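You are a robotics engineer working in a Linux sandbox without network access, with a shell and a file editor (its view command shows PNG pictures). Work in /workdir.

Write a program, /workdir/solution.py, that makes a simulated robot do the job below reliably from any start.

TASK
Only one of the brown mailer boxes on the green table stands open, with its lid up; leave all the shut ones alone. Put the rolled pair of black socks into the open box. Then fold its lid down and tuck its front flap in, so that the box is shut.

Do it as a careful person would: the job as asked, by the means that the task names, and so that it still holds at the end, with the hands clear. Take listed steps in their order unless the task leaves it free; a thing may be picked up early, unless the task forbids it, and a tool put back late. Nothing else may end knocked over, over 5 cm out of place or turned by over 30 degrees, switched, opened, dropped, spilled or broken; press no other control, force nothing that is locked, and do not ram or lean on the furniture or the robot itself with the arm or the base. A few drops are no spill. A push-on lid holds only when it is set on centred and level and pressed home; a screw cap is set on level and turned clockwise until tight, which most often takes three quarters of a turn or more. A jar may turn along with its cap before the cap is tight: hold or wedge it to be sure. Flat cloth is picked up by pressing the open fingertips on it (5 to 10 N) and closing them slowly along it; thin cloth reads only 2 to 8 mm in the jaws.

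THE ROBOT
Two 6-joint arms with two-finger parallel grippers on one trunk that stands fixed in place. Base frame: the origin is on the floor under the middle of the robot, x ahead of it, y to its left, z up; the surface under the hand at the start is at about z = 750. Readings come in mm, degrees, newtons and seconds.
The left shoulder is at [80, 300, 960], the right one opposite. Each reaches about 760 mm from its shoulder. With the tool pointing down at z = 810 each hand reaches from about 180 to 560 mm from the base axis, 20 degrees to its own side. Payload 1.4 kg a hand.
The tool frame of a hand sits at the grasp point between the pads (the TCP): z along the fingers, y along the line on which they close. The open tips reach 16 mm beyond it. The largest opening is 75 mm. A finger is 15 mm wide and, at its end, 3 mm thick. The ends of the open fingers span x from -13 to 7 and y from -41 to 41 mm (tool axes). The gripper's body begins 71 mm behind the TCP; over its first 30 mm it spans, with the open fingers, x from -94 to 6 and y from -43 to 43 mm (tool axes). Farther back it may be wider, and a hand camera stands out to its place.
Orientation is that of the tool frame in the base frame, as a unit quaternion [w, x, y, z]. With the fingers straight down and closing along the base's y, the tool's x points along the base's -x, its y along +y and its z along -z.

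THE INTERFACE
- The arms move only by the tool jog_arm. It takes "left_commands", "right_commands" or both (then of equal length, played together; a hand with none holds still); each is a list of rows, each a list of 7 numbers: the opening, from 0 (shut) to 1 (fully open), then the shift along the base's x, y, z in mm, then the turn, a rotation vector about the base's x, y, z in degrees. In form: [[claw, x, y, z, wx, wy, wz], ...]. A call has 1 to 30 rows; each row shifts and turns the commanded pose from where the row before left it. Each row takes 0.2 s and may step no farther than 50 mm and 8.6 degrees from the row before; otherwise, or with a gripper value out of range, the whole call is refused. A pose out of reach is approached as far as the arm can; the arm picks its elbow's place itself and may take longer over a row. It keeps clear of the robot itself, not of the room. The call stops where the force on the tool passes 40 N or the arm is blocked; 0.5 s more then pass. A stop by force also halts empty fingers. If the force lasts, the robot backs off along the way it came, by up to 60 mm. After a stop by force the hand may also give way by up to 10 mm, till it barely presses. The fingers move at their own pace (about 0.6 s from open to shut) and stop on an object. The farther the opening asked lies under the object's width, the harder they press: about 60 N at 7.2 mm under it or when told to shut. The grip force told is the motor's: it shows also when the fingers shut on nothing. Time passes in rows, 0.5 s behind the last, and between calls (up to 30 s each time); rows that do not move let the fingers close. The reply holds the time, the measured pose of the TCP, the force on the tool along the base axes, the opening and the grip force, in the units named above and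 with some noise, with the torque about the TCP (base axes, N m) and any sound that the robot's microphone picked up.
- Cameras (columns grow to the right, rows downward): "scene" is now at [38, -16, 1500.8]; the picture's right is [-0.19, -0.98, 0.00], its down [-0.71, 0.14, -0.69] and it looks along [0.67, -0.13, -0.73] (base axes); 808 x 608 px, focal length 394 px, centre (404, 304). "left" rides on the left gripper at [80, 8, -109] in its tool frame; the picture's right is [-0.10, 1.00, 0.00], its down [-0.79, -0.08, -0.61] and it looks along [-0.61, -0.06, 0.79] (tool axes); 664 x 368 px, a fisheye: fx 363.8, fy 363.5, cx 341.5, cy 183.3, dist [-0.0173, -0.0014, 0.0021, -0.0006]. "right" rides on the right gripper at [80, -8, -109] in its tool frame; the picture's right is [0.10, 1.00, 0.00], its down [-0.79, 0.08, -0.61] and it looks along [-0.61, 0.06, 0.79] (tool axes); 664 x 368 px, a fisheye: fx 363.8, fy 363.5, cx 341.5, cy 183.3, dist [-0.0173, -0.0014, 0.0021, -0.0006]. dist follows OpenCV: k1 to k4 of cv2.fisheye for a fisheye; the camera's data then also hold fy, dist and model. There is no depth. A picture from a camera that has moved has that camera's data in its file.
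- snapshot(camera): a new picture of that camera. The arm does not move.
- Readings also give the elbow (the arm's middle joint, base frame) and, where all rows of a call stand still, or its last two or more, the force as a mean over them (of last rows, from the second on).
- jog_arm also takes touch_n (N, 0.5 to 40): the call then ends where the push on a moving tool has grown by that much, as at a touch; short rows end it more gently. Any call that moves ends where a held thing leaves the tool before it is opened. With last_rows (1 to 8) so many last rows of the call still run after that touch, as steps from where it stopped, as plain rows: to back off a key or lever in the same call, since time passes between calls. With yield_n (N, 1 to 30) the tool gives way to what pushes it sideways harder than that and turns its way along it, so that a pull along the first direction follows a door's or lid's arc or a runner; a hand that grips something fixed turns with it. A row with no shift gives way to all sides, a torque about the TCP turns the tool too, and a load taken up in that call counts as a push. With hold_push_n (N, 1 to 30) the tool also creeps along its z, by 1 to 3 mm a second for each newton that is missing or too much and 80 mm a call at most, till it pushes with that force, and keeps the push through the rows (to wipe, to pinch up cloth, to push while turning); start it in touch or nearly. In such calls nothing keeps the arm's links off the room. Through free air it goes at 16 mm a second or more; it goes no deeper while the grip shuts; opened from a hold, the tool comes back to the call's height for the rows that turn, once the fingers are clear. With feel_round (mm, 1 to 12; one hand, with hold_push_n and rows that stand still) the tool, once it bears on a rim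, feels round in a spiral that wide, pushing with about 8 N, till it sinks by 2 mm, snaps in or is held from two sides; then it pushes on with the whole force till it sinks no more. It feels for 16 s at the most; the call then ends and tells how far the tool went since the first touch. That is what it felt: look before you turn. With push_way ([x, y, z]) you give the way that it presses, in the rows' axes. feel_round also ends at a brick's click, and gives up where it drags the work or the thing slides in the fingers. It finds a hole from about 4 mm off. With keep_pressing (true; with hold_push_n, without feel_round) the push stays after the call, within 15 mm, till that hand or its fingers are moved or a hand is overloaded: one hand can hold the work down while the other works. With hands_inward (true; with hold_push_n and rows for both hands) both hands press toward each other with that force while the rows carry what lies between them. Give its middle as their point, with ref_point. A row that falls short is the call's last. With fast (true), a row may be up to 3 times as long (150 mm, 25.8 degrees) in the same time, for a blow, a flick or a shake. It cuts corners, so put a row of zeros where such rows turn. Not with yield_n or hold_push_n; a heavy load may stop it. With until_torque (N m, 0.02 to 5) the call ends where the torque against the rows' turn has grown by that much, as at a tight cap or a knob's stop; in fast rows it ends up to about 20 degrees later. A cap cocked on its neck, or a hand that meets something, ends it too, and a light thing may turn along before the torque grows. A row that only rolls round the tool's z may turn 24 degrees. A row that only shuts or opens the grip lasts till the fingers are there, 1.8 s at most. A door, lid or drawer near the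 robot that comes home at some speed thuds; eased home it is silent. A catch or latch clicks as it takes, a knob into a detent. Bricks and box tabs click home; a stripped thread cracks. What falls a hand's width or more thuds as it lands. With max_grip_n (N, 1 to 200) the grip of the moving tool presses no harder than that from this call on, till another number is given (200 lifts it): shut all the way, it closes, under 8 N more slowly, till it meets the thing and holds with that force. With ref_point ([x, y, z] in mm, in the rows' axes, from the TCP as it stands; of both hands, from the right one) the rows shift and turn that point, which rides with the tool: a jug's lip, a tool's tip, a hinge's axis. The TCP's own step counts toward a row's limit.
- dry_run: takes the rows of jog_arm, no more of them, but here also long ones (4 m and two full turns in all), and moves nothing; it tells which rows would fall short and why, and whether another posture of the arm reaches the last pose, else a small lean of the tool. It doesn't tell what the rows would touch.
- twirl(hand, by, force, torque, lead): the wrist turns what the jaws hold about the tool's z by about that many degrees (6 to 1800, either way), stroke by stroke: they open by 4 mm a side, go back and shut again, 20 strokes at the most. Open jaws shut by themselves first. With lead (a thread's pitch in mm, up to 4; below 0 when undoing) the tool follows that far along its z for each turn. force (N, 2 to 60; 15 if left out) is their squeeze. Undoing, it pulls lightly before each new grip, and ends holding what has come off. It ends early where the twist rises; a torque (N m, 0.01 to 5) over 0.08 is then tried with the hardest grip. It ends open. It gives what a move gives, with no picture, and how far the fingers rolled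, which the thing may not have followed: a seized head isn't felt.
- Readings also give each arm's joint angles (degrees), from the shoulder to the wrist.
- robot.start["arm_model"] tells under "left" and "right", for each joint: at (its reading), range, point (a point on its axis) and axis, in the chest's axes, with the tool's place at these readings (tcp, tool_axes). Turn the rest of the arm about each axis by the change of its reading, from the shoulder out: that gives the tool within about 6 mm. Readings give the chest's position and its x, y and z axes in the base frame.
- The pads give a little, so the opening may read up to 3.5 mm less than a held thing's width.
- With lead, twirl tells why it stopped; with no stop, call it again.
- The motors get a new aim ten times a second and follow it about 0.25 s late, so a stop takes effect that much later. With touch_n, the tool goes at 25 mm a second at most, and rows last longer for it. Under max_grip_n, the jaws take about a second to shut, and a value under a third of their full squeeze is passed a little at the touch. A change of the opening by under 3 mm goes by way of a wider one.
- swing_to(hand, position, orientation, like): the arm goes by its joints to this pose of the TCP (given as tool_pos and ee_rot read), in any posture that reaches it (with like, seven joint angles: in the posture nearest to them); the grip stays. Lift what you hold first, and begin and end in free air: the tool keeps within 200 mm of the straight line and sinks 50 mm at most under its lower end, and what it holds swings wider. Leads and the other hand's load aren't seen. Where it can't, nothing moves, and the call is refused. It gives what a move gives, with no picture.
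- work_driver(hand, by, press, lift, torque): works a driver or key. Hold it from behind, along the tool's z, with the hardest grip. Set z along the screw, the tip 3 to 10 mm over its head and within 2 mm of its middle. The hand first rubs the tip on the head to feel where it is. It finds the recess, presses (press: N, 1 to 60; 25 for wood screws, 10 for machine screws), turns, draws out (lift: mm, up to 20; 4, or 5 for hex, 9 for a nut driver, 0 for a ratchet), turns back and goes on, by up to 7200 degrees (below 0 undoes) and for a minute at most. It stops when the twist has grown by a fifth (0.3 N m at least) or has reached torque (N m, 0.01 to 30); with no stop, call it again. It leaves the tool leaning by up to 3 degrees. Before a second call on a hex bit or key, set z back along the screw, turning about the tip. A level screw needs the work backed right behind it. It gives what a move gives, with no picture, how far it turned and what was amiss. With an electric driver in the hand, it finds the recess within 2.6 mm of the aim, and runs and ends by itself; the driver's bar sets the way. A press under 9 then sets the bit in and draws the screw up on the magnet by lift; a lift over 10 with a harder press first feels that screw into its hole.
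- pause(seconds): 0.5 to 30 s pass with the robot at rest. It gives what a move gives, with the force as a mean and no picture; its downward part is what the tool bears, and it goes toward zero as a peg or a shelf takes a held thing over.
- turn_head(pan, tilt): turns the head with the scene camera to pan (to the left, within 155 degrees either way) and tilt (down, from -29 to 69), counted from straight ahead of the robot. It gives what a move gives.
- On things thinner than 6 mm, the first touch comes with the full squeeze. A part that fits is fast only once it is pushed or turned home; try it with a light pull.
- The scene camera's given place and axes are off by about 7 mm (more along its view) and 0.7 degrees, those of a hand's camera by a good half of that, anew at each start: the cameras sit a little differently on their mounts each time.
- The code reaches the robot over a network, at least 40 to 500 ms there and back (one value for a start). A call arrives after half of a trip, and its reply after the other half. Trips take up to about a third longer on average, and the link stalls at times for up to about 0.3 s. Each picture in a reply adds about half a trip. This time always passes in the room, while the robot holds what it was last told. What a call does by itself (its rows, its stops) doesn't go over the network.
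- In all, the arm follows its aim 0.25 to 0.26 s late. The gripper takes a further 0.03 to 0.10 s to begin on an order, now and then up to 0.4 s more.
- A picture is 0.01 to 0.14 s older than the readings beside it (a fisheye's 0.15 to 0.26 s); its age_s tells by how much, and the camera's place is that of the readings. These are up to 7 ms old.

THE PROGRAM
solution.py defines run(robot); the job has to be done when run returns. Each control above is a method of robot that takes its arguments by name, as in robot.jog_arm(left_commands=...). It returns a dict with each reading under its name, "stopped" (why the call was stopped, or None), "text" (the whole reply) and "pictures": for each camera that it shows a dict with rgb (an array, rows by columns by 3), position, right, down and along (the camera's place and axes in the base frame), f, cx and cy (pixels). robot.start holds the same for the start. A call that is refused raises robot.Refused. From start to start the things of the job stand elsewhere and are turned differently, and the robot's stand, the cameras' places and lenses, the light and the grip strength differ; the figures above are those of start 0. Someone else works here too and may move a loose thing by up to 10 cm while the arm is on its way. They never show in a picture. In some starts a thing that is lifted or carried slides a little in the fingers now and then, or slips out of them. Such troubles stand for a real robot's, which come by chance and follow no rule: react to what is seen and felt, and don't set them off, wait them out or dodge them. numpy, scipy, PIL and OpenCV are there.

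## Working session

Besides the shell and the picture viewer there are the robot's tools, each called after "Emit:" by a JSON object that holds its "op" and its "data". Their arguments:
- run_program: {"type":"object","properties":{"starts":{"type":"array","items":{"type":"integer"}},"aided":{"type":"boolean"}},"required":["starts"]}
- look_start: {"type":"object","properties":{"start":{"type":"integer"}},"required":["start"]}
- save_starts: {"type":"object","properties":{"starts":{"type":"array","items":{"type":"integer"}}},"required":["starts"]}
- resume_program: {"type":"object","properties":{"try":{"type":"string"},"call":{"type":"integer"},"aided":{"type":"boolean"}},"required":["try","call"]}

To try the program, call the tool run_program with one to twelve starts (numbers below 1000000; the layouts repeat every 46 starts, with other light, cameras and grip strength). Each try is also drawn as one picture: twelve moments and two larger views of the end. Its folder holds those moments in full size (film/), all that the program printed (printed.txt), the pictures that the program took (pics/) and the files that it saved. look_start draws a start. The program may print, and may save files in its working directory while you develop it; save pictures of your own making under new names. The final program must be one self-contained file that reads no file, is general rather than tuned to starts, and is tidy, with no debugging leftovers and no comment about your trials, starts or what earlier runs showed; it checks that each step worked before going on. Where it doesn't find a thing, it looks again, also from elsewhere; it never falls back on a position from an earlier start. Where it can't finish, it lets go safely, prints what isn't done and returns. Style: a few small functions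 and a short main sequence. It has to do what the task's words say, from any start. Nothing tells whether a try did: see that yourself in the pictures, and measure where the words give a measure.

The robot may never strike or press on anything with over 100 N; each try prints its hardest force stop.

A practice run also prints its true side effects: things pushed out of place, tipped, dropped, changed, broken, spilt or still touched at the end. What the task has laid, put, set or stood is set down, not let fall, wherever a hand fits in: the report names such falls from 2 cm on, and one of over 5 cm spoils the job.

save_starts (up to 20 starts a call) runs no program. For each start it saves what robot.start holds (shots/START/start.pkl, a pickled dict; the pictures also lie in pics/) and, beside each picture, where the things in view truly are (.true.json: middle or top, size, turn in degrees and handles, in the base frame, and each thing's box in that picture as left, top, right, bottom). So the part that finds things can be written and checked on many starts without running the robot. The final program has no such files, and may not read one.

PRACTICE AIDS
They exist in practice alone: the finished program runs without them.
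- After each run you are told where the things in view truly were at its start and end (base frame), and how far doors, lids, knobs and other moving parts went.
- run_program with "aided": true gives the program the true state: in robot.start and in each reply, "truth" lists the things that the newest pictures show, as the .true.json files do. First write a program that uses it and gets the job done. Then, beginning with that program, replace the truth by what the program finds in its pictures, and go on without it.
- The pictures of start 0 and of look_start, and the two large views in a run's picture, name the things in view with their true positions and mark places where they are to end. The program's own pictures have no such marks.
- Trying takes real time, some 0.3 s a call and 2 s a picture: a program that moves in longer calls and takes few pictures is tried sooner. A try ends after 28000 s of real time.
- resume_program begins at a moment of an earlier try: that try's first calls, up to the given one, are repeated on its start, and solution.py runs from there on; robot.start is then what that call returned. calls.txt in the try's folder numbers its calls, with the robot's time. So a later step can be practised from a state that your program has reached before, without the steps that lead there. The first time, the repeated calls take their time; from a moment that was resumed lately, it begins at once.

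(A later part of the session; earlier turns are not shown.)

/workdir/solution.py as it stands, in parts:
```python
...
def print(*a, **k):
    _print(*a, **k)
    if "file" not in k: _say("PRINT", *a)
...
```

```bash
cd /workdir/dev; sed -n 480,960p main.py
```

```text
class Arm:
    """One arm: p and R are the pose it was told, at and axes the pose it reads."""

    def __init__(self, robot, side):
        self.robot, self.side, self.sign = robot, side, SIDES[side]
        self.base = np.array([60.0, 300.0 * self.sign, 960.0 - DROOP])
        self.read(robot.start)
        self.p, self.R, self.claw = self.at, self.axes, float(self.width > 70)
        self.loaded = self.thud = False
        self.grasp = None
        self.dark = View(robot.start["pictures"][side]).dark

    def read(self, reply):
        self.reply = reply
        self.at = reply[f"{self.side}_tool_pos"] - DROOP * UP
        self.axes = Rotation.from_quat(np.roll(reply[f"{self.side}_ee_rot"], -1)).as_matrix()
        self.width = reply[f"{self.side}_gripper_width"]
        self.q = inverse(self.base, self.at, self.axes)[0]

    def jog(self, rows, touching=False, **options):
        """Play the rows. A stop is trouble, unless the hand is meant to be touching."""
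        for k in range(0, len(rows), 30):
            reply = self.robot.jog_arm(**{f"{self.side}_commands": np.array(rows[k:k + 30]).tolist()}, **options)
            self.read(reply)
            self.thud |= "thud" in reply["text"]
            if reply["stopped"] or "out of reach" in reply["text"]:
                self.p, self.R = self.at, self.axes
                if not touching:
                    raise Trouble(f"the {self.side} arm {reply['stopped'] or 'fell short'}")
                return

    def move(self, *poses, speed=100, touching=False):
        """Go straight from pose to pose as far as the joints allow, at this many mm a second at most."""
        rows, postures = [], nearest(self.base, *map(np.array, zip(*poses)))
        for p, R, _ in zip(*forward(self.base, postures)):
            step = np.r_[p - self.p, Rotation.from_matrix(R @ self.R.T).as_rotvec(degrees=True)]
            n = int(max(np.linalg.norm(step[:3]) / (0.2 * speed), np.linalg.norm(step[3:]) / 8)) + 1
            rows += [[self.claw, *step / n]] * n
            self.p, self.R = p, R
        self.jog(rows, touching)

    def follow(self, postures, speed=200):
        way = [self.q]
        for q in postures:
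            way += list(np.linspace(way[-1], q, int(abs(q - way[-1]).max() / 0.1) + 2)[1:])
        self.move(*zip(*forward(self.base, np.array(way[1:]))[:2]), speed=speed)

    def settle(self, p, R):
        """Go to a pose nearby and take out what the soft joints leave of the way."""
        for _ in range(2):
            self.move((p + np.clip(self.p - self.at, -8, 12), R), speed=50, touching=True)
            if np.linalg.norm(p - self.at) < 3:
                break

    def grip(self, claw, shift=np.zeros(3)):
        """Open or shut the fingers slowly while the hand shifts; tell whether they hold something."""
        rows = [[c, *shift / 8, 0, 0, 0] for c in np.linspace(self.claw, claw, 9)[1:]]
        self.claw, self.p = claw, self.p + shift
        self.jog(rows, touching=True, max_grip_n=SQUEEZE)
        self.jog([[claw, *np.zeros(6)]] * 4)
        self.loaded = claw == 0 and self.width > 4
        return self.loaded

    def blocks(self):
        centres, radii, _ = balls(self.base, self.q, self.width)
        return [block(c, max(r, 25), self.axes) for c, r in zip(centres[0], radii) if r > 20 or r == 9]

    def outline(self):
        centres, radii, _ = balls(self.base, self.q, self.width, self.loaded)
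        return [c + (1.25 * r + 20) * ATTITUDES[:60, 0] for c, r in zip(centres[0], radii)]

    def fingers(self, margin=0):
        cuts = [list(product((back - margin, 6.5 + margin), (-margin, thick + margin), (z + margin,)))
                for back, thick, z in ((-6, 2.5, 13.5), (-15, 6, -5.5), (-64, 25, -56))]
        return [self.at + (np.array(a + b) + [0, self.width / 2, 0]) * [1, s, 1] @ self.axes.T
                for a, b in zip(cuts, cuts[1:]) for s in (-1, 1)]


class Station:
    """The robot and what it knows of its table."""

    def __init__(self, robot):
        self.robot = robot
        self.arms = [Arm(robot, side) for side in SIDES]
        self.box = None
        self.head_offset = np.zeros(3)
        self.grasps_tried = []

    def other(self, arm):
        return self.arms[arm is self.arms[0]]

    def picture(self, camera):
        reply = self.robot.pause(seconds=0.5)
        for arm in self.arms:
            arm.read(reply)
        return View(self.robot.snapshot(camera=camera)["pictures"][camera])

    def look(self):
        """A picture from the head, without the black and white robot."""
        view, deck = self.picture("scene").shifted(self.head_offset), TRUNK[0] + CORNERS[1::2] * TRUNK[1]
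        return view.without([deck] + [s for arm in self.arms for s in arm.outline()], but=view.coloured)

    def look_from(self, arm):
        """A picture from a hand, placed by its open fingers: they alone are dark in all of its pictures."""
        view = self.picture(arm.side)
        if arm.width > 70:
            arm.dark = np.minimum(arm.dark, view.dark)
            view = view.shifted(camera_offset(view, arm.dark, arm.fingers()))
        return view.without(arm.fingers(2) + [arm.at + (CORNERS * [50, 70, 12] + [-44, 0, -74]) @ arm.axes.T])

    def face(self, point):
        x, y, z = point - self.robot.start["pictures"]["scene"]["position"]
        self.robot.turn_head(pan=float(np.degrees(np.arctan2(y, x))), tilt=min(65.0, float(np.degrees(np.arctan2(-z, np.hypot(x, y))))))

    def fixtures(self, arm):
        """What an arm has to keep clear of besides the box: the robot itself and whatever stands behind the box."""
        trunk = [block(*TRUNK), block([-20, 0, 1200], [70, 70, 400])]
        behind = block(self.box.point("tray", [520, 0, 400]), [200, 1000, 400], self.box.axes)
        return trunk + [block(a.base, [50, 50, 70]) for a in self.arms] + [behind]

    def travel(self, arm, goal):
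        """Take an arm to a posture, over whatever lies on the table; a load stays over the table."""
        def crowded(q):
            body = balls(arm.base, q, max(arm.width, OPENING * arm.claw), arm.loaded)
            overhang = (-self.box.local(body[0][:, 0])[:, 0] - HALF_DEPTH).clip(0) / 150 * arm.loaded
            return np.c_[crowding(body, blocks, extra=30), overhang]
        blocks = [block([0, 0, TABLE], [2000, 2000, 95]), *self.box.blocks(), *self.fixtures(arm), *self.other(arm).blocks()]
        if arm.p[2] < TABLE + 130:
            arm.move(raised(arm.base, np.r_[arm.p[:2], TABLE + 30], arm.R))
        arm.follow(*cheapest([plan_way(arm.q, goal, crowded)], "find a clear way"))

    def hover(self, arm, p, R):
        self.travel(arm, nearest(arm.base, *raised(arm.base, p, R))[0])

    def park(self, arm, outward=0.6):
        """Fold an arm up, turned outward and clear of the lid's way."""
        q = np.array([(arm.sign * yaw, *FOLDED[1:]) for yaw in np.arange(-0.4, 1.7, 0.1)])
        cost = 30 * crowding(balls(arm.base, q, OPENING), self.box.swept(), extra=30).max(1) + abs(arm.sign * q[:, 0] - outward)
        if abs(q[cost.argmin()] - arm.q).max() > 0.07:
            self.travel(arm, q[cost.argmin()])
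        if np.linalg.norm(arm.at - arm.p) > 8:  # a folded arm reads close to its aim, unless a stop has shifted that
            arm.p, arm.R = arm.at, arm.axes

    def align(self, view, roll, seen):
        """Shift the head camera, and the box with it, so that it shows the roll where a hand has seen it from close by."""
        if not view.fisheye:
            shift = 0.8 * (seen.centre - roll.centre) * LEVEL
            self.head_offset = self.head_offset + shift @ view.axes
            self.box = replace(self.box, x=self.box.x + shift[0], y=self.box.y + shift[1])

    def recheck(self, folds=None):
        """Find the box anew, in one of the given states of lid and flap; tell whether it stands where it stood."""
        old, view = self.box, self.look()
        places = [(old.x + dx, old.y + dy, old.yaw + a) for dx, dy, a in product(*[range(-120, 121, 40)] * 2, (-0.3, 0, 0.3))]
        box = fit_box(view, [Box(*place, *fold) for place in places for fold in folds or [(old.lid, old.flap)]])
        if box is None:
            raise Trouble("the box does not show where and how it should")
        self.box = box
        return box.shift_from(old) < 10


# ---------------------------------------------------------------- the job

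def find_box(station):
    """Find the open box, turning the head if need be, and get both arms out of the way."""
    guesses = [Box(*g) for g in product(range(250, 900, 60), range(-600, 601, 60), np.radians(range(-80, 81, 20)))]
    for y in (None, 0, 400, -400):
        if y is not None:
            station.face(np.array([550, y, TABLE + 100]))
        station.box = fit_box(station.look(), guesses)
        if station.box:
            break
    else:
        raise Trouble("the open box is not in sight")
    for arm in station.arms:
        station.park(arm)
    station.face(station.box.point("tray", [-30, 60, 60]))
    station.recheck()


def views_of_table(station):
    """Pictures from one viewpoint after another."""
    yield station.look()
    station.travel(station.arms[0], ASIDE)
    yield station.look()
    for outward in (1.0, 0.0, 0.6):
        for arm in station.arms:
            station.park(arm, outward)
        yield station.look()
        yield from map(station.look_from, station.arms)


def find_socks(station):
    """A view that shows the socks, and the roll in it."""
    for view in views_of_table(station):
        if roll := find_roll(view, station.box):
            return view, roll
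    raise Trouble("the socks are not in sight")


def look_closely(station, arm, roll):
    """The roll as the hand's camera sees it, or None if it does not lie near where it should."""
    view, found = behind_walls(station.look_from(arm), station.box, roll.centre), [(-np.inf, None)]
    for black in view.blacks:
        match, seen = fit_roll(view, black, roll, trust=1)
        shift, rise = seen.shift_from(roll), abs(seen.z - TABLE - ROLL_HIGH)
        if match > 0.6 and shift < 65 and rise < 35 and abs(np.sin(seen.yaw - roll.yaw)) < 0.5:
            found.append((match - 0.003 * shift - 0.01 * rise, seen))
    return max(found, key=lambda f: f[0])[1]


def choose_grasp(station, roll):
    """The arm and the slant of its hand that do best at taking the roll and laying it in; new ones are preferred."""
    plans = []
    for arm, slant in product(station.arms, np.radians(range(-48, 49, 6))):
        blocks = station.box.blocks() + station.fixtures(arm)
        cost = plan_grasp(arm.base, arm.q, roll, slant, blocks)[0]
        cost += 2 * sum(a is arm and abs(s - slant) < 0.15 for a, s in station.grasps_tried)
        if cost < min([40] + [plan[0] for plan in plans]):
            plans.append((cost + plan_release(arm.base, station.box, slant, blocks)[0], arm, slant))
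    return cheapest(plans, "take the socks to the box")


def grasp_of(station, arm, slant, roll):
    return cheapest([plan_grasp(arm.base, arm.q, roll, slant, station.box.blocks() + station.fixtures(arm))], "reach the socks")


def close_in(station, view, roll):
    """Bring an open hand over the socks, anew if head and hand disagree on their place; gives arm, slant and roll."""
    for _ in range(4):
        arm, slant = choose_grasp(station, roll)
        p, R, _ = grasp_of(station, arm, slant, roll)
        arm.claw = 1
        station.hover(arm, p - 30 * R[:, 2], R)
        arm.move((p + R @ LOOKOUT, R))
        seen = look_closely(station, arm, roll)
        if seen and seen.shift_from(roll) < 22:
            station.align(view, roll, seen)
            return arm, slant, seen
        station.park(arm)
        before, (view, roll) = roll, find_socks(station)
        if seen and roll.shift_from(before) < 8:
            station.align(view, roll, seen)
            roll = seen
    raise Trouble("the socks do not show under the hand")


def surround(station, arm, slant, roll):
    """Bring the open fingers round the roll under the hand's camera, following it if it rolls aside; gives the grasp.

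    If that camera loses sight of it try after try, the fingers are left to feel whether it is there."""
    for distance in (45, 0):
        for _ in range(3):
            p, R, shut = grasp_of(station, arm, slant, roll)
            arm.settle(p - distance * R[:, 2], R)
            seen = look_closely(station, arm, roll)
            if not seen and len(station.grasps_tried) < 4:
                raise Trouble("the socks do not lie where they were seen")
            before, roll = roll, seen or roll
            if roll.shift_from(before, lengthwise=0.4) < 10:
                break
    return p, R, shut


def pick_up(station, arm, slant, roll):
    """Grip the roll and lift it; if the fingers catch only its edge, draw it nearer and grip again."""
    for least in (20, 13, 0):
        p, R, shut = arm.grasp = surround(station, arm, slant, roll)
        arm.move((arm.p + 1.4 * (shut - p), R), speed=40, touching=True)
        if arm.grip(0) and arm.width > least:
            return arm.move(raised(arm.base, p, R))
        nearer = shut - 60 * R[:, 2] * LEVEL
        arm.move((nearer, R), speed=40)
        arm.grip(1, p - shut)
        roll = Roll(*(nearer + R @ HELD), np.arctan2(-R[0, 1], R[1, 1]))
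    raise Trouble("the fingers find no hold on the socks")


def set_down(arm, p, R, shut):
    """Lower the roll, let go of it and feel that the hand comes away empty."""
    for _ in range(3):
        arm.move((shut + 25 * UP, R))
        arm.move((shut - 3 * UP, R), speed=40)
        arm.move((arm.p + max(0, arm.at[2] - arm.p[2]) * UP, R))
        arm.grip(1, p - shut)
        arm.move((shut + 80 * unit(2 * UP - R[:, 2]), R), speed=60)
        if not arm.grip(0):
            return
    raise Trouble("the socks cling to the fingers")


def lay_in(station, arm, slant):
    """Carry the roll over the box and set it down on its floor."""
    for _ in range(3):
        blocks = station.box.blocks() + station.fixtures(arm)
        p, R, shut = cheapest([plan_release(arm.base, station.box, slant, blocks)], "reach into the box")
        station.hover(arm, p, R)
        if station.recheck():
            return set_down(arm, p, R, shut)
    raise Trouble("the box does not stand still")


def stow_socks(station):
    """Take the socks into the box, unless they lie there already."""
    view, roll = find_socks(station)
    if roll.stowed_in(station.box):
        return
    arm, slant, roll = close_in(station, view, roll)
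    station.grasps_tried.append((arm, slant))
    pick_up(station, arm, slant, roll)
    lay_in(station, arm, slant)
    station.park(arm)
    station.recheck()
    if not find_socks(station)[1].stowed_in(station.box):
        raise Trouble("the socks do not lie well inside the box")


def push_box(station, way):
    """Push against the middle of the front wall over this many mm."""
    box, inward = station.box, station.box.axes[:, 0]
    spots = box.point("tray", [(-HALF_DEPTH - gap, 0, z) for gap, z in ((24, 160), (24, 62), (3, 62))])
    steps = {arm: [(spot, unit(inward - UP), box.blocks() + station.fixtures(arm)) for spot in spots] for arm in station.arms}
    stroke, arm = cheapest([(*plan_stroke(arm.base, steps[arm]), arm) for arm in steps], "reach the front wall")
    arm.claw = 0
    station.travel(arm, stroke[0])
    arm.follow(stroke[1:], speed=50)
    arm.move((arm.p + way * inward, arm.R), speed=20)
    arm.follow(stroke[::-1], speed=80)
    station.park(arm)
    station.recheck()


def make_room(station):
    """Push the box a little away if its flap would come down against the robot's trunk."""
    first = station.box
    edge = replace(first, lid=0, flap=90).point("flap", [-FLAP, 0, 0])
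    way = need = 30 - max(0, *(abs(edge - TRUNK[0]) - TRUNK[1]))
    for _ in range(4):
        before = station.box
        if before.shift_from(first) > need - 7:
            return
        push_box(station, way)
        way += need - station.box.shift_from(first) - station.box.shift_from(before)
    raise Trouble("the box has not moved away from the robot")


def plan_sweep(station, arm, radius, lead):
    """A stroke that comes in behind the lid from the side, lead degrees off it, and takes it along its arc."""
    box, steps = station.box, []
    side = np.sign(box.local(arm.base)[1])
    for across, lid in [(215, box.lid), (170, box.lid), (125, box.lid)] + [(125, a) for a in np.linspace(box.lid, box.lid / 2 - lead, 5)[1:]]:
        tip, ahead = replace(box, lid=lid + lead).point("lid", [-radius, side * across, 0]), replace(box, lid=lid)
        steps.append((tip, ahead.inward("lid"), ahead.swept() + station.fixtures(arm)))
    return steps


def fold_lid(station):
    """Take the lid forward until it sinks shut by its weight."""
    for _ in range(3):
        sweeps = [(arm, plan_sweep(station, arm, *shape)) for arm in station.arms for shape in product((140, 190, 250), (12, 20, 28))]
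        arm, steps = cheapest([(plan_stroke(arm.base, steps[2:3])[0], arm, steps) for arm, steps in sweeps], "reach behind the lid")
        stroke, = cheapest([plan_stroke(arm.base, steps)], "sweep the lid down")
        station.park(station.other(arm))
        arm.claw = 0
        station.travel(arm, stroke[0])
        if station.recheck():
            break
    arm.follow(stroke[1:], speed=70)
    station.robot.pause(seconds=1.5)
    station.recheck([(0, 80), (0, 105), (15, 90), (30, 90), (75, 90)])
    if station.box.lid > 10:
        raise Trouble("the lid has not come down")


def plan_tuck(station, arm, across):
    """Cost and strokes for this arm to fold the flap while the other holds the lid down."""
    box, holder = replace(station.box, lid=0, flap=80), station.other(arm)
    stages = [(replace(box, flap=flap), 2) for flap in np.linspace(box.flap, 0, 6)]
    spot = [-54, np.clip(box.local(arm.base)[1], -across, across)]
    steps = [(b.point("flap", [*spot, gap]), b.inward("flap"), b.blocks() + station.fixtures(arm)) for b, gap in [(box, 55)] + stages]
    cost, fold = plan_stroke(arm.base, steps)
    if fold is None:
        return (cost,)
    centres, radii, _ = balls(arm.base, fold[[0, 3, -1]], 0)
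    blocks = box.blocks() + station.fixtures(holder) + [block(c, r) for body in centres for c, r in zip(body, radii) if r > 20]
    spot = [-140, np.clip(box.local(holder.base)[1], -70, 70)]
    more, hold = plan_stroke(holder.base, [(box.point("lid", [*spot, gap]), -UP, blocks) for gap in (60, 2)])
    if hold is None:
        return (more,)
    tilt = 1 + forward(holder.base, hold[-1])[1][0, 2, 2]
    return cost + more + 25 * tilt + across / 60, arm, fold, hold


def press_home(box, arm, holder):
    """Push on in short steps until the flap thuds home or no longer gains on the hand that rides on the lid."""
    inward, gaps = box.axes[:, 0], [np.inf, np.inf]
    for _ in range(7):
        holder.read(arm.reply)
        gaps.append((holder.at - arm.at) @ inward)
        if arm.thud or gaps[-3] - gaps[-1] < 4 or box.local(arm.at + arm.axes @ TIP)[0] > 15 - HALF_DEPTH:
            return
        arm.move((arm.p + 7 * inward, arm.R))


def tuck_flap(station):
    """Hold the lid down with one hand and swing the flap, ears first, against the front wall with the other."""
    for _ in range(3):
        arm, fold, hold = cheapest([plan_tuck(station, *way) for way in product(station.arms, (0, 110))], "reach the front flap")
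        holder = station.other(arm)
        holder.claw = arm.claw = 0
        station.park(arm)
        station.travel(holder, hold[0])
        station.travel(arm, fold[0])
        if station.recheck():
            break
    holder.follow(hold[1:], speed=60)
    holder.move((holder.p - 44 * UP - 12 * station.box.axes[:, 0], holder.R), speed=30)
    arm.thud = False
    arm.follow(fold[1:], speed=40)
    press_home(station.box, arm, holder)
    arm.follow(fold[-2::-1], speed=80)
    holder.follow(hold[:1])
    station.park(arm)
    station.park(holder)
    station.recheck([(0, 0), (0, 20), (0, 50), (0, 80)])
    if station.box.flap > (12 if arm.thud else 7) or station.box.lid > 8:
        raise Trouble("the front flap still stands out")


def let_go(station):
    """Put back what a hand still holds, draw the hands back and fold the arms."""
    for arm in station.arms:
        if arm.loaded and arm.grip(0):
            station.hover(arm, *arm.grasp[:2])
            set_down(arm, *arm.grasp)
        if arm.at[2] < TABLE + 110:
            arm.move((arm.at - 40 * arm.axes[:, 2], arm.axes))
    if station.box:
        for arm in station.arms:
            station.park(arm)
        station.recheck([(80, 90), (30, 90), (0, 80), (0, 40), (0, 0)])


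def attempt(step, station, tries):
    """Try a step, letting go after each try that fails; tell whether it worked."""
    for k in range(tries + 1):
        try:
            if k > 0:
                let_go(station)
            if k < tries:
                step(station)
                return True
        except (Trouble, station.robot.Refused) as trouble:
            print(f"{step.__name__}: {trouble}")
    return False


def run(robot):
    station = Station(robot)
    steps = [(find_box, 2), (stow_socks, 6), (make_room, 3), (fold_lid, 3), (tuck_flap, 3)]
    for k, (step, tries) in enumerate(steps):
        if not attempt(step, station, tries):
            print("Not done:", ", ".join(s.__name__.replace("_", " ") for s, _ in steps[k:]))
            return
    print("The socks are in the box and the box is shut.")
```

```bash
cd /workdir/dev; cp main.py v5.py; cp main.py ../solution.py; python -m py_compile ../solution.py && echo ok; python -c "
for s in (1001,1006,1013,1018,1022,1027,1031,1036,1040,1044): print(s, s%46)"
```

```text
ok
1001 35
1006 40
1013 1
1018 6
1022 10
1027 15
1031 19
1036 24
1040 28
1044 32
```

Emit:
{"op": "run_program", "data": {"starts": [1001,1006,1013,1018,1022,1027,1031,1036,1040,1044]}}

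```text
start 1001: the program ran to its end; ended at 150 s after 64 calls; force stops 0; side effects: none; picture: runs/029_start1001/film.png
truly, at the start (base frame, mm): rolled socks middle [372.0, 126.0, 780.0], turned 85.0 degrees; mailer box top [576.0, -46.0, 753.0], turned -45.0 degrees; mailer box lid middle [665.0, 42.0, 979.0], turned to 79.9 degrees (shut 0.0, open 112.0); front flap middle [638.0, 16.0, 1166.0], turned to 90.0 degrees (shut 0.0, open 90.0); bagged navy top middle [488.0, 455.0, 782.0], turned -43.0 degrees; dust flap middle [523.0, 138.0, 971.0], turned to 0.0 degrees (shut 0.0, open 60.0); bagged checked shirt middle [517.0, 504.0, 763.0], turned -44.0 degrees; mailer box middle [577.0, -45.0, 792.0], turned -45.0 degrees; dust flap middle [760.0, -99.0, 971.0], turned to 0.0 degrees (shut 0.0, open 60.0); front flap middle [663.0, 649.0, 877.0], turned to 0.0 degrees (shut 0.0, open 90.0); front flap middle [661.0, 643.0, 961.0], turned to 0.0 degrees (shut 0.0, open 90.0); front flap middle [664.0, 647.0, 793.0], turned to 0.0 degrees (shut 0.0, open 90.0)
truly, at the end (base frame, mm): rolled socks middle [528.0, -73.0, 777.0]; mailer box top [578.0, -46.0, 753.0], turned -45.0 degrees; mailer box lid middle [579.0, -45.0, 832.0], turned to -0.0 degrees (shut 0.0, open 112.0); front flap middle [474.0, -150.0, 793.0], turned to 0.1 degrees (shut 0.0, open 90.0); bagged navy top middle [488.0, 455.0, 782.0], turned -43.0 degrees; bagged checked shirt middle [517.0, 504.0, 763.0], turned -44.0 degrees; dust flap middle [462.0, 75.0, 798.0], turned to 0.7 degrees (shut 0.0, open 60.0)
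truly, parts that move: mailer box lid turns from 0 (shut) to 112 (open) degrees: 79.9 at the start, -0 to 79.9 on the way, -0 at the end; front flap turns from 0 (shut) to 90 (open) degrees: 90 at the start, 90 to 90 on the way, 90 at the end; dust flap turns from 0 (shut) to 60 (open) degrees: 0 at the start, 0 to 0.2 on the way, 0.2 at the end; dust flap turns from 0 (shut) to 60 (open) degrees: 0 at the start, 0 to 0 on the way, 0 at the end; front flap turns from 0 (shut) to 90 (open) degrees: 0 at the start, 0 to 0 on the way, 0 at the end; front flap turns from 0 (shut) to 90 (open) degrees: 0 at the start, 0 to 0 on the way, 0 at the end; front flap turns from 0 (shut) to 90 (open) degrees: 0 at the start, 0 to 0 on the way, 0 at the end; front flap turns from 0 (shut) to 90 (open) degrees: 0 at the start, 0 to 0 on the way, 0 at the end
The socks are in the box and the box is shut.

start 1006: the program ran to its end; ended at 156 s after 65 calls; force stops 0; side effects: none; picture: runs/029_start1006/film.png
truly, at the start (base frame, mm): rolled socks middle [651.0, 196.0, 780.0], turned -5.0 degrees; mailer box top [556.0, -118.0, 753.0], turned -135.0 degrees; mailer box lid middle [645.0, -206.0, 979.0], turned to 79.9 degrees (shut 0.0, open 112.0); front flap middle [618.0, -180.0, 1166.0], turned to 90.0 degrees (shut 0.0, open 90.0); dust flap middle [504.0, -302.0, 971.0], turned to 0.0 degrees (shut 0.0, open 60.0); bagged grey top middle [310.0, -509.0, 783.0], turned -136.0 degrees; bagged light blue top middle [288.0, -530.0, 798.0], turned -133.0 degrees; bagged black top middle [334.0, -524.0, 764.0], turned -137.0 degrees; bagged rainbow top middle [300.0, -599.0, 815.0], turned -138.0 degrees; mailer box middle [557.0, -119.0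, 792.0], turned -135.0 degrees; bagged orange sweatshirt middle [499.0, -683.0, 775.0], turned -138.0 degrees
truly, at the end (base frame, mm): rolled socks middle [555.0, -55.0, 777.0]; mailer box lid middle [557.0, -119.0, 832.0], turned to -0.0 degrees (shut 0.0, open 112.0); front flap middle [452.0, -13.0, 793.0], turned to 0.2 degrees (shut 0.0, open 90.0); bagged light blue top middle [288.0, -530.0, 798.0], turned -133.0 degrees; bagged grey top middle [310.0, -509.0, 783.0], turned -136.0 degrees; bagged rainbow top middle [300.0, -599.0, 815.0], turned -138.0 degrees; bagged black top middle [334.0, -524.0, 764.0], turned -137.0 degrees; dust flap middle [440.0, -239.0, 798.0], turned to 1.0 degrees (shut 0.0, open 60.0); bagged yellow top middle [475.0, -724.0, 797.0], turned -147.0 degrees; bagged orange sweatshirt middle [499.0, -683.0, 775.0], turned -138.0 degrees
truly, parts that move: mailer box lid turns from 0 (shut) to 112 (open) degrees: 79.9 at the start, -0 to 79.9 on the way, -0 at the end; front flap turns from 0 (shut) to 90 (open) degrees: 90 at the start, 0.2 to 90 on the way, 0.2 at the end; dust flap turns from 0 (shut) to 60 (open) degrees: 0 at the start, 0 to 1 on the way, 1 at the end; dust flap turns from 0 (shut) to 60 (open) degrees: 0 at the start, 0 to 0.1 on the way, 0.1 at the end; dust flap turns from 0 (shut) to 60 (open) degrees: 0 at the start, 0 to 0 on the way, 0 at the end; front flap turns from 0 (shut) to 90 (open) degrees: 90 at the start, 90 to 90 on the way, 90 at the end; front flap turns from 0 (shut) to 90 (open) degrees: 0 at the start, 0 to 0 on the way, 0 at the end; dust flap turns from 0 (shut) to 60 (open) degrees: 0 at the start, 0 to 0.1 on the way, 0.1 at the end
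The socks are in the box and the box is shut.

start 1013: the program ran to its end; ended at 203 s after 84 calls; force stops 0; side effects: none; picture: runs/029_start1013/film.png
truly, at the start (base frame, mm): rolled socks middle [677.0, 91.0, 780.0], turned 166.0 degrees; mailer box top [468.0, -100.0, 753.0], turned -135.0 degrees; mailer box lid middle [556.0, -189.0, 979.0], turned to 79.9 degrees (shut 0.0, open 112.0); front flap middle [530.0, -162.0, 1166.0], turned to 90.0 degrees (shut 0.0, open 90.0); dust flap middle [415.0, -284.0, 971.0], turned to 0.0 degrees (shut 0.0, open 60.0); bagged grey top middle [310.0, -580.0, 783.0], turned -136.0 degrees; bagged black top middle [334.0, -594.0, 764.0], turned -137.0 degrees; bagged light blue top middle [288.0, -601.0, 798.0], turned -133.0 degrees; bagged rainbow top middle [300.0, -669.0, 815.0], turned -138.0 degrees; mailer box middle [469.0, -101.0, 792.0], turned -135.0 degrees; bagged orange sweatshirt middle [499.0, -753.0, 775.0], turned -138.0 degrees; bagged yellow top middle [475.0, -795.0, 797.0], turned -147.0 degrees; dust flap middle [652.0, -47.0, 971.0], turned to 0.0 degrees (shut 0.0, open 60.0)
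truly, at the end (base frame, mm): rolled socks middle [506.0, -123.0, 780.0]; mailer box lid middle [469.0, -101.0, 832.0], turned to -0.0 degrees (shut 0.0, open 112.0); front flap middle [364.0, 4.0, 793.0], turned to 0.1 degrees (shut 0.0, open 90.0); bagged light blue top middle [288.0, -601.0, 798.0], turned -133.0 degrees; bagged grey top middle [310.0, -580.0, 783.0], turned -136.0 degrees; dust flap middle [352.0, -221.0, 798.0], turned to 1.0 degrees (shut 0.0, open 60.0); bagged black top middle [334.0, -594.0, 764.0], turned -137.0 degrees; bagged rainbow top middle [300.0, -669.0, 815.0], turned -138.0 degrees; mailer box middle [469.0, -101.0, 792.0], turned -135.0 degrees
truly, parts that move: mailer box lid turns from 0 (shut) to 112 (open) degrees: 79.9 at the start, -0 to 79.9 on the way, -0 at the end; front flap turns from 0 (shut) to 90 (open) degrees: 90 at the start, -0 to 90 on the way, 0.1 at the end; dust flap turns from 0 (shut) to 60 (open) degrees: 0 at the start, 0 to 0.1 on the way, 0.1 at the end; dust flap turns from 0 (shut) to 60 (open) degrees: 0 at the start, 0 to 0.3 on the way, 0.3 at the end; dust flap turns from 0 (shut) to 60 (open) degrees: 0 at the start, 0 to 1 on the way, 1 at the end; dust flap turns from 0 (shut) to 60 (open) degrees: 0.2 at the start, 0.2 to 0.3 on the way, 0.3 at the end; dust flap turns from 0 (shut) to 60 (open) degrees: 0.4 at the start, 0.4 to 0.4 on the way, 0.4 at the end; dust flap turns from 0 (shut) to 60 (open) degrees: 0.4 at the start, 0.4 to 0.4 on the way, 0.4 at the end
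The socks are in the box and the box is shut.

start 1018: the program ran to its end; ended at 145 s after 66 calls; force stops 0; side effects: none; picture: runs/029_start1018/film.png
truly, at the start (base frame, mm): rolled socks middle [448.0, 265.0, 780.0], turned 45.0 degrees; mailer box top [557.0, -86.0, 753.0], turned -93.0 degrees; mailer box lid middle [682.0, -94.0, 979.0], turned to 79.9 degrees (shut 0.0, open 112.0); front flap middle [644.0, -91.0, 1166.0], turned to 90.0 degrees (shut 0.0, open 90.0); dust flap middle [639.0, -259.0, 971.0], turned to 0.0 degrees (shut 0.0, open 60.0); mailer box middle [558.0, -86.0, 792.0], turned -93.0 degrees; dust flap middle [659.0, 75.0, 971.0], turned to 0.0 degrees (shut 0.0, open 60.0); bagged navy top middle [817.0, 327.0, 782.0], turned -88.0 degrees
truly, at the end (base frame, mm): rolled socks middle [506.0, -30.0, 780.0]; mailer box lid middle [560.0, -84.0, 832.0], turned to -0.0 degrees (shut 0.0, open 112.0); front flap middle [412.0, -75.0, 793.0], turned to 0.3 degrees (shut 0.0, open 90.0); dust flap middle [552.0, -252.0, 798.0], turned to 0.7 degrees (shut 0.0, open 60.0)
truly, parts that move: mailer box lid turns from 0 (shut) to 112 (open) degrees: 79.9 at the start, -0 to 79.9 on the way, -0 at the end; front flap turns from 0 (shut) to 90 (open) degrees: 90 at the start, 0.2 to 90 on the way, 0.3 at the end; dust flap turns from 0 (shut) to 60 (open) degrees: 0 at the start, 0 to 0.1 on the way, 0.1 at the end; dust flap turns from 0 (shut) to 60 (open) degrees: 0 at the start, 0 to 0.1 on the way, 0.1 at the end; dust flap turns from 0 (shut) to 60 (open) degrees: 0 at the start, 0 to 0.7 on the way, 0.7 at the end; dust flap turns from 0 (shut) to 60 (open) degrees: 0.2 at the start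, 0.2 to 0.3 on the way, 0.3 at the end; dust flap turns from 0 (shut) to 60 (open) degrees: 0.2 at the start, 0.2 to 0.5 on the way, 0.5 at the end; dust flap turns from 0 (shut) to 60 (open) degrees: 0.5 at the start, 0.5 to 0.5 on the way, 0.5 at the end
The socks are in the box and the box is shut.

start 1022: the program ran to its end; ended at 163 s after 66 calls; force stops 0; side effects: none; picture: runs/029_start1022/film.png
truly, at the start (base frame, mm): rolled socks middle [723.0, 202.0, 780.0], turned 159.0 degrees; mailer box top [600.0, -160.0, 753.0], turned -129.0 degrees; mailer box lid middle [697.0, -238.0, 979.0], turned to 79.9 degrees (shut 0.0, open 112.0); front flap middle [668.0, -214.0, 1166.0], turned to 90.0 degrees (shut 0.0, open 90.0); bagged grey top middle [274.0, -473.0, 783.0], turned -136.0 degrees; bagged light blue top middle [252.0, -495.0, 798.0], turned -133.0 degrees; bagged black top middle [299.0, -488.0, 764.0], turned -137.0 degrees; bagged rainbow top middle [264.0, -563.0, 815.0], turned -138.0 degrees; dust flap middle [567.0, -348.0, 971.0], turned to 0.0 degrees (shut 0.0, open 60.0); mailer box middle [600.0, -160.0, 792.0], turned -129.0 degrees; bagged orange sweatshirt middle [464.0, -647.0, 775.0], turned -138.0 degrees; bagged yellow top middle [440.0, -688.0, 797.0], turned -147.0 degrees
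truly, at the end (base frame, mm): rolled socks middle [551.0, -190.0, 777.0]; mailer box lid middle [601.0, -161.0, 832.0], turned to -0.0 degrees (shut 0.0, open 112.0); front flap middle [486.0, -68.0, 793.0], turned to 0.1 degrees (shut 0.0, open 90.0); bagged light blue top middle [252.0, -495.0, 798.0], turned -133.0 degrees; bagged grey top middle [274.0, -473.0, 783.0], turned -136.0 degrees; bagged rainbow top middle [264.0, -563.0, 815.0], turned -138.0 degrees; bagged black top middle [299.0, -488.0, 764.0], turned -137.0 degrees; dust flap middle [498.0, -293.0, 798.0], turned to 0.8 degrees (shut 0.0, open 60.0); bagged yellow top middle [440.0, -688.0, 797.0], turned -147.0 degrees; bagged orange sweatshirt middle [464.0, -647.0, 775.0], turned -138.0 degrees
truly, parts that move: mailer box lid turns from 0 (shut) to 112 (open) degrees: 79.9 at the start, -0 to 79.9 on the way, -0 at the end; front flap turns from 0 (shut) to 90 (open) degrees: 90 at the start, 0.1 to 90 on the way, 0.1 at the end; dust flap turns from 0 (shut) to 60 (open) degrees: 0 at the start, 0 to 0.8 on the way, 0.8 at the end; dust flap turns from 0 (shut) to 60 (open) degrees: 0 at the start, 0 to 0.1 on the way, 0.1 at the end; dust flap turns from 0 (shut) to 60 (open) degrees: 0 at the start, 0 to 0.2 on the way, 0.2 at the end; front flap turns from 0 (shut) to 90 (open) degrees: 90 at the start, 90 to 90 on the way, 90 at the end; front flap turns from 0 (shut) to 90 (open) degrees: 0 at the start, 0 to 0 on the way, 0 at the end; front flap turns from 0 (shut) to 90 (open) degrees: 90 at the start, 89.9 to 90 on the way, 89.9 at the end
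The socks are in the box and the box is shut.

start 1027: the program ran to its end; ended at 177 s after 69 calls; force stops 0; side effects: none; picture: runs/029_start1027/film.png
truly, at the start (base frame, mm): rolled socks middle [735.0, 144.0, 780.0], turned 79.0 degrees; mailer box top [627.0, -187.0, 753.0], turned -131.0 degrees; mailer box lid middle [722.0, -269.0, 979.0], turned to 79.9 degrees (shut 0.0, open 112.0); front flap middle [693.0, -245.0, 1166.0], turned to 90.0 degrees (shut 0.0, open 90.0); dust flap middle [587.0, -374.0, 971.0], turned to 0.0 degrees (shut 0.0, open 60.0); bagged grey top middle [310.0, -509.0, 783.0], turned -136.0 degrees; bagged black top middle [334.0, -524.0, 764.0], turned -137.0 degrees; bagged light blue top middle [288.0, -530.0, 798.0], turned -133.0 degrees; mailer box middle [628.0, -188.0, 792.0], turned -131.0 degrees; bagged rainbow top middle [300.0, -599.0, 815.0], turned -138.0 degrees; bagged orange sweatshirt middle [499.0, -683.0, 775.0], turned -138.0 degrees; bagged yellow top middle [475.0, -724.0, 797.0], turned -147.0 degrees
truly, at the end (base frame, mm): rolled socks middle [585.0, -173.0, 777.0]; mailer box lid middle [638.0, -180.0, 832.0], turned to -0.0 degrees (shut 0.0, open 112.0); front flap middle [524.0, -85.0, 793.0], turned to 0.1 degrees (shut 0.0, open 90.0); bagged light blue top middle [288.0, -530.0, 798.0], turned -133.0 degrees; bagged grey top middle [310.0, -509.0, 783.0], turned -136.0 degrees; bagged rainbow top middle [300.0, -599.0, 815.0], turned -138.0 degrees; bagged black top middle [334.0, -524.0, 764.0], turned -137.0 degrees; dust flap middle [533.0, -311.0, 798.0], turned to 1.0 degrees (shut 0.0, open 60.0); bagged yellow top middle [475.0, -724.0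, 797.0], turned -147.0 degrees; bagged orange sweatshirt middle [499.0, -683.0, 775.0], turned -138.0 degrees
truly, parts that move: mailer box lid turns from 0 (shut) to 112 (open) degrees: 79.9 at the start, -0 to 79.9 on the way, -0 at the end; front flap turns from 0 (shut) to 90 (open) degrees: 90 at the start, 0.1 to 90 on the way, 0.1 at the end; dust flap turns from 0 (shut) to 60 (open) degrees: 0 at the start, 0 to 1 on the way, 1 at the end; dust flap turns from 0 (shut) to 60 (open) degrees: 0 at the start, 0 to 0 on the way, 0 at the end; dust flap turns from 0 (shut) to 60 (open) degrees: 0 at the start, 0 to 0 on the way, 0 at the end; front flap turns from 0 (shut) to 90 (open) degrees: 90 at the start, 90 to 90 on the way, 90 at the end; front flap turns from 0 (shut) to 90 (open) degrees: 0 at the start, 0 to 0 on the way, 0 at the end; dust flap turns from 0 (shut) to 60 (open) degrees: 0 at the start, 0 to 0.3 on the way, 0.3 at the end
The socks are in the box and the box is shut.

start 1031: the program ran to its end; ended at 154 s after 67 calls; force stops 0; side effects: none; picture: runs/029_start1031/film.png
truly, at the start (base frame, mm): rolled socks middle [700.0, 341.0, 780.0], turned -2.0 degrees; mailer box top [523.0, -13.0, 753.0], turned -135.0 degrees; mailer box lid middle [611.0, -102.0, 979.0], turned to 79.9 degrees (shut 0.0, open 112.0); front flap middle [584.0, -75.0, 1166.0], turned to 90.0 degrees (shut 0.0, open 90.0); dust flap middle [470.0, -197.0, 971.0], turned to 0.0 degrees (shut 0.0, open 60.0); bagged grey top middle [345.0, -473.0, 783.0], turned -136.0 degrees; bagged light blue top middle [323.0, -495.0, 798.0], turned -133.0 degrees; bagged black top middle [370.0, -488.0, 764.0], turned -137.0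 degrees; bagged rainbow top middle [335.0, -563.0, 815.0], turned -138.0 degrees; mailer box middle [523.0, -14.0, 792.0], turned -135.0 degrees; bagged orange sweatshirt middle [534.0, -647.0, 775.0], turned -138.0 degrees; bagged yellow top middle [510.0, -688.0, 797.0], turned -147.0 degrees; dust flap middle [706.0, 40.0, 971.0], turned to 0.0 degrees (shut 0.0, open 60.0)
truly, at the end (base frame, mm): rolled socks middle [558.0, -48.0, 777.0]; mailer box lid middle [524.0, -14.0, 832.0], turned to -0.0 degrees (shut 0.0, open 112.0); front flap middle [419.0, 91.0, 793.0], turned to 0.1 degrees (shut 0.0, open 90.0); bagged light blue top middle [323.0, -495.0, 798.0], turned -133.0 degrees; bagged grey top middle [345.0, -473.0, 783.0], turned -136.0 degrees; bagged rainbow top middle [335.0, -563.0, 815.0], turned -138.0 degrees; bagged black top middle [370.0, -488.0, 764.0], turned -137.0 degrees; dust flap middle [407.0, -134.0, 798.0], turned to 0.9 degrees (shut 0.0, open 60.0); bagged yellow top middle [510.0, -688.0, 797.0], turned -147.0 degrees; bagged orange sweatshirt middle [534.0, -647.0, 775.0], turned -138.0 degrees
truly, parts that move: mailer box lid turns from 0 (shut) to 112 (open) degrees: 79.9 at the start, -0 to 79.9 on the way, -0 at the end; front flap turns from 0 (shut) to 90 (open) degrees: 90 at the start, -0 to 90 on the way, 0.1 at the end; dust flap turns from 0 (shut) to 60 (open) degrees: 0 at the start, 0 to 0.3 on the way, 0.3 at the end; dust flap turns from 0 (shut) to 60 (open) degrees: 0 at the start, 0 to 0.1 on the way, 0.1 at the end; dust flap turns from 0 (shut) to 60 (open) degrees: 0 at the start, 0 to 0.9 on the way, 0.9 at the end; front flap turns from 0 (shut) to 90 (open) degrees: 90 at the start, 90 to 90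 on the way, 90 at the end; dust flap turns from 0 (shut) to 60 (open) degrees: 0.2 at the start, 0.2 to 0.3 on the way, 0.3 at the end; front flap turns from 0 (shut) to 90 (open) degrees: 0 at the start, 0 to 0 on the way, 0 at the end
The socks are in the box and the box is shut.

start 1036: the program ran to its end; ended at 168 s after 70 calls; force stops 0; side effects: none; picture: runs/029_start1036/film.png
truly, at the start (base frame, mm): rolled socks middle [766.0, 220.0, 780.0], turned -91.0 degrees; mailer box top [508.0, 1.0, 753.0], turned -135.0 degrees; mailer box lid middle [596.0, -87.0, 979.0], turned to 79.9 degrees (shut 0.0, open 112.0); front flap middle [570.0, -60.0, 1166.0], turned to 90.0 degrees (shut 0.0, open 90.0); dust flap middle [455.0, -182.0, 971.0], turned to 0.0 degrees (shut 0.0, open 60.0); bagged grey top middle [345.0, -473.0, 783.0], turned -136.0 degrees; bagged light blue top middle [323.0, -495.0, 798.0], turned -133.0 degrees; bagged black top middle [370.0, -488.0, 764.0], turned -137.0 degrees; bagged rainbow top middle [335.0, -563.0, 815.0], turned -138.0 degrees; mailer box middle [508.0, 1.0, 792.0], turned -135.0 degrees; bagged orange sweatshirt middle [534.0, -647.0, 775.0], turned -138.0 degrees; dust flap middle [691.0, 54.0, 971.0], turned to 0.0 degrees (shut 0.0, open 60.0); bagged yellow top middle [510.0, -688.0, 797.0], turned -147.0 degrees
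truly, at the end (base frame, mm): rolled socks middle [491.0, 11.0, 780.0]; mailer box lid middle [509.0, 1.0, 832.0], turned to -0.0 degrees (shut 0.0, open 112.0); front flap middle [404.0, 106.0, 793.0], turned to 0.1 degrees (shut 0.0, open 90.0); bagged light blue top middle [323.0, -495.0, 798.0], turned -133.0 degrees; bagged grey top middle [345.0, -473.0, 783.0], turned -136.0 degrees; bagged rainbow top middle [335.0, -563.0, 815.0], turned -138.0 degrees; bagged black top middle [370.0, -488.0, 764.0], turned -137.0 degrees; dust flap middle [392.0, -120.0, 798.0], turned to 1.0 degrees (shut 0.0, open 60.0); bagged yellow top middle [510.0, -688.0, 797.0], turned -147.0 degrees; bagged orange sweatshirt middle [534.0, -647.0, 775.0], turned -138.0 degrees
truly, parts that move: mailer box lid turns from 0 (shut) to 112 (open) degrees: 79.9 at the start, -0 to 79.9 on the way, -0 at the end; front flap turns from 0 (shut) to 90 (open) degrees: 90 at the start, -0 to 90 on the way, 0.1 at the end; dust flap turns from 0 (shut) to 60 (open) degrees: 0 at the start, 0 to 0.1 on the way, 0.1 at the end; dust flap turns from 0 (shut) to 60 (open) degrees: 0 at the start, 0 to 0.1 on the way, 0.1 at the end; dust flap turns from 0 (shut) to 60 (open) degrees: 0 at the start, 0 to 1 on the way, 1 at the end; dust flap turns from 0 (shut) to 60 (open) degrees: 0.4 at the start, 0.4 to 0.6 on the way, 0.6 at the end; dust flap turns from 0 (shut) to 60 (open) degrees: 0.4 at the start, 0.4 to 0.6 on the way, 0.6 at the end; dust flap turns from 0 (shut) to 60 (open) degrees: 0.6 at the start, 0.6 to 0.6 on the way, 0.6 at the end
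The socks are in the box and the box is shut.

start 1040: the program ran to its end; ended at 145 s after 68 calls; force stops 0; side effects: none; picture: runs/029_start1040/film.png
truly, at the start (base frame, mm): rolled socks middle [619.0, 199.0, 780.0], turned 48.0 degrees; mailer box top [515.0, -77.0, 753.0], turned -135.0 degrees; mailer box lid middle [604.0, -165.0, 979.0], turned to 79.9 degrees (shut 0.0, open 112.0); front flap middle [577.0, -139.0, 1166.0], turned to 90.0 degrees (shut 0.0, open 90.0); dust flap middle [462.0, -261.0, 971.0], turned to 0.0 degrees (shut 0.0, open 60.0); bagged grey top middle [345.0, -544.0, 783.0], turned -136.0 degrees; bagged light blue top middle [323.0, -566.0, 798.0], turned -133.0 degrees; bagged black top middle [370.0, -559.0, 764.0], turned -137.0 degrees; mailer box middle [516.0, -78.0, 792.0], turned -135.0 degrees; bagged rainbow top middle [335.0, -634.0, 815.0], turned -138.0 degrees; dust flap middle [699.0, -24.0, 971.0], turned to 0.0 degrees (shut 0.0, open 60.0)
truly, at the end (base frame, mm): rolled socks middle [505.0, -62.0, 780.0]; mailer box lid middle [517.0, -78.0, 832.0], turned to -0.0 degrees (shut 0.0, open 112.0); front flap middle [412.0, 27.0, 793.0], turned to 0.1 degrees (shut 0.0, open 90.0); bagged light blue top middle [323.0, -566.0, 798.0], turned -133.0 degrees; bagged grey top middle [345.0, -544.0, 783.0], turned -136.0 degrees; bagged rainbow top middle [335.0, -634.0, 815.0], turned -138.0 degrees; bagged black top middle [370.0, -559.0, 764.0], turned -137.0 degrees; dust flap middle [399.0, -198.0, 798.0], turned to 1.0 degrees (shut 0.0, open 60.0)
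truly, parts that move: mailer box lid turns from 0 (shut) to 112 (open) degrees: 79.9 at the start, -0 to 79.9 on the way, -0 at the end; front flap turns from 0 (shut) to 90 (open) degrees: 90 at the start, -0 to 90 on the way, 0.1 at the end; dust flap turns from 0 (shut) to 60 (open) degrees: 0 at the start, 0 to 0.3 on the way, 0.3 at the end; dust flap turns from 0 (shut) to 60 (open) degrees: 0 at the start, 0 to 0.1 on the way, 0.1 at the end; dust flap turns from 0 (shut) to 60 (open) degrees: 0 at the start, 0 to 1 on the way, 1 at the end; dust flap turns from 0 (shut) to 60 (open) degrees: 0.2 at the start, 0.2 to 0.3 on the way, 0.3 at the end; dust flap turns from 0 (shut) to 60 (open) degrees: 0.4 at the start, 0.4 to 0.4 on the way, 0.4 at the end; dust flap turns from 0 (shut) to 60 (open) degrees: 0.4 at the start, 0.4 to 0.4 on the way, 0.4 at the end
The socks are in the box and the box is shut.

start 1044: the program ran to its end; ended at 160 s after 65 calls; force stops 0; side effects: none; picture: runs/029_start1044/film.png
truly, at the start (base frame, mm): rolled socks middle [689.0, 185.0, 780.0], turned -166.0 degrees; mailer box top [601.0, -156.0, 753.0], turned -137.0 degrees; mailer box lid middle [685.0, -248.0, 979.0], turned to 79.9 degrees (shut 0.0, open 112.0); front flap middle [660.0, -220.0, 1166.0], turned to 90.0 degrees (shut 0.0, open 90.0); bagged grey top middle [310.0, -509.0, 783.0], turned -136.0 degrees; bagged light blue top middle [288.0, -530.0, 798.0], turned -133.0 degrees; dust flap middle [540.0, -337.0, 971.0], turned to 0.0 degrees (shut 0.0, open 60.0); bagged black top middle [334.0, -524.0, 764.0], turned -137.0 degrees; bagged rainbow top middle [300.0, -599.0, 815.0], turned -138.0 degrees; mailer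 box middle [602.0, -156.0, 792.0], turned -137.0 degrees; bagged orange sweatshirt middle [499.0, -683.0, 775.0], turned -138.0 degrees
truly, at the end (base frame, mm): rolled socks middle [627.0, -123.0, 777.0]; mailer box lid middle [604.0, -157.0, 832.0], turned to -0.0 degrees (shut 0.0, open 112.0); front flap middle [504.0, -48.0, 793.0], turned to 0.1 degrees (shut 0.0, open 90.0); bagged light blue top middle [288.0, -530.0, 798.0], turned -133.0 degrees; bagged grey top middle [310.0, -509.0, 783.0], turned -136.0 degrees; bagged rainbow top middle [300.0, -599.0, 815.0], turned -138.0 degrees; bagged black top middle [334.0, -524.0, 764.0], turned -137.0 degrees; dust flap middle [482.0, -272.0, 798.0], turned to 0.8 degrees (shut 0.0, open 60.0); bagged yellow top middle [475.0, -724.0, 797.0], turned -147.0 degrees; bagged orange sweatshirt middle [499.0, -683.0, 775.0], turned -138.0 degrees
truly, parts that move: mailer box lid turns from 0 (shut) to 112 (open) degrees: 79.9 at the start, -0 to 79.9 on the way, -0 at the end; front flap turns from 0 (shut) to 90 (open) degrees: 90 at the start, 0.1 to 90 on the way, 0.1 at the end; dust flap turns from 0 (shut) to 60 (open) degrees: 0 at the start, 0 to 0.8 on the way, 0.8 at the end; dust flap turns from 0 (shut) to 60 (open) degrees: 0 at the start, 0 to 0.3 on the way, 0.3 at the end; dust flap turns from 0 (shut) to 60 (open) degrees: 0 at the start, 0 to 0.1 on the way, 0.1 at the end; front flap turns from 0 (shut) to 90 (open) degrees: 90 at the start, 90 to 90 on the way, 90 at the end; front flap turns from 0 (shut) to 90 (open) degrees: 0 at the start, 0 to 0 on the way, 0 at the end; front flap turns from 0 (shut) to 90 (open) degrees: 90 at the start, 90 to 90 on the way, 90 at the end
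The socks are in the box and the box is shut.
```

View /workdir/runs/029_start1001/film.png

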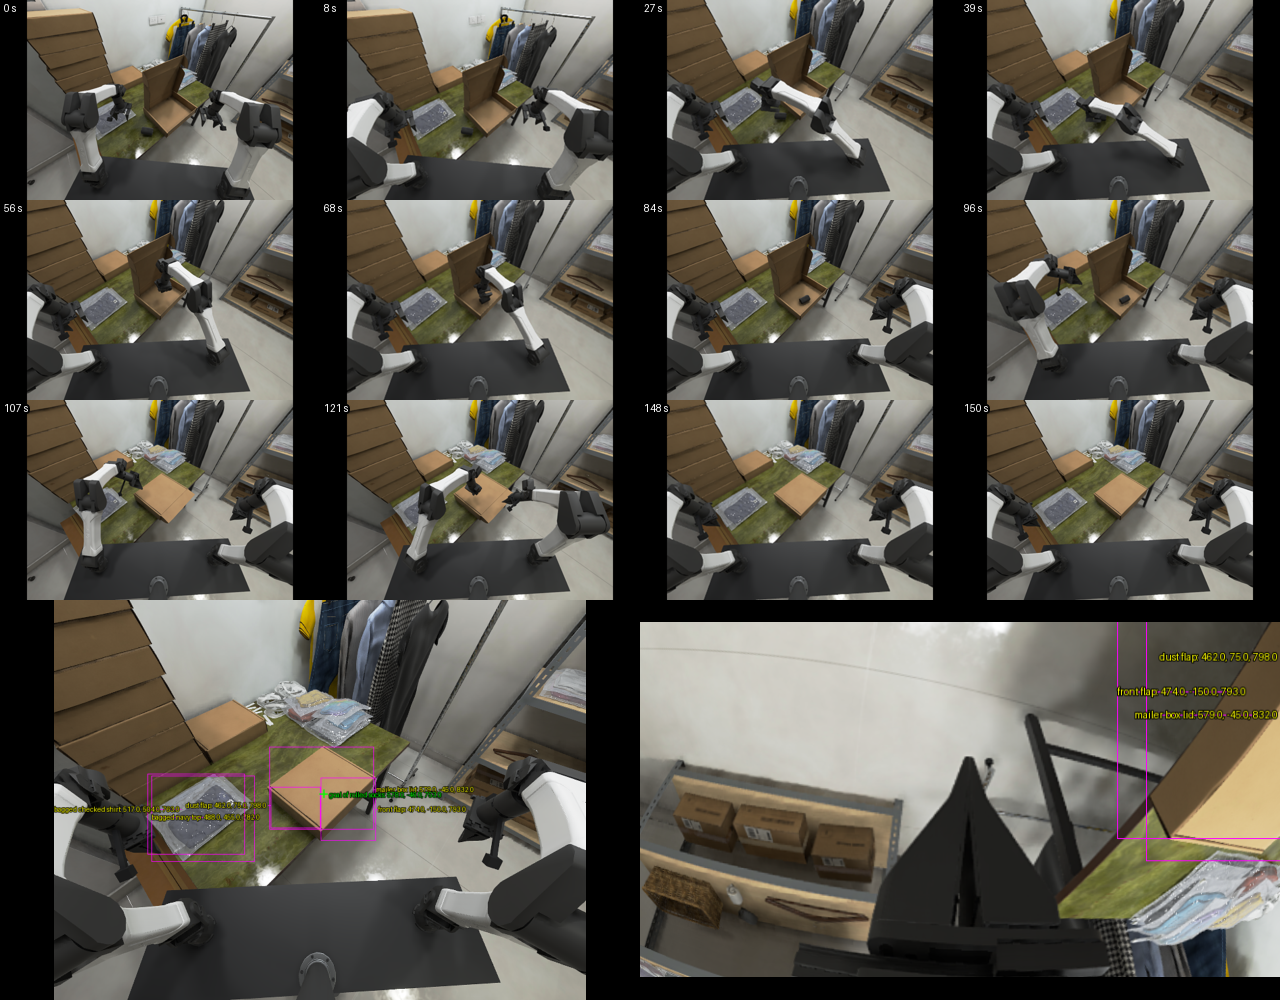

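Emit:
{"op": "run_program", "data": {"starts": [41,1007]}}

```text
start 41: the simulator could not run this start; take another

start 1007: the simulator could not run this start; take another
```

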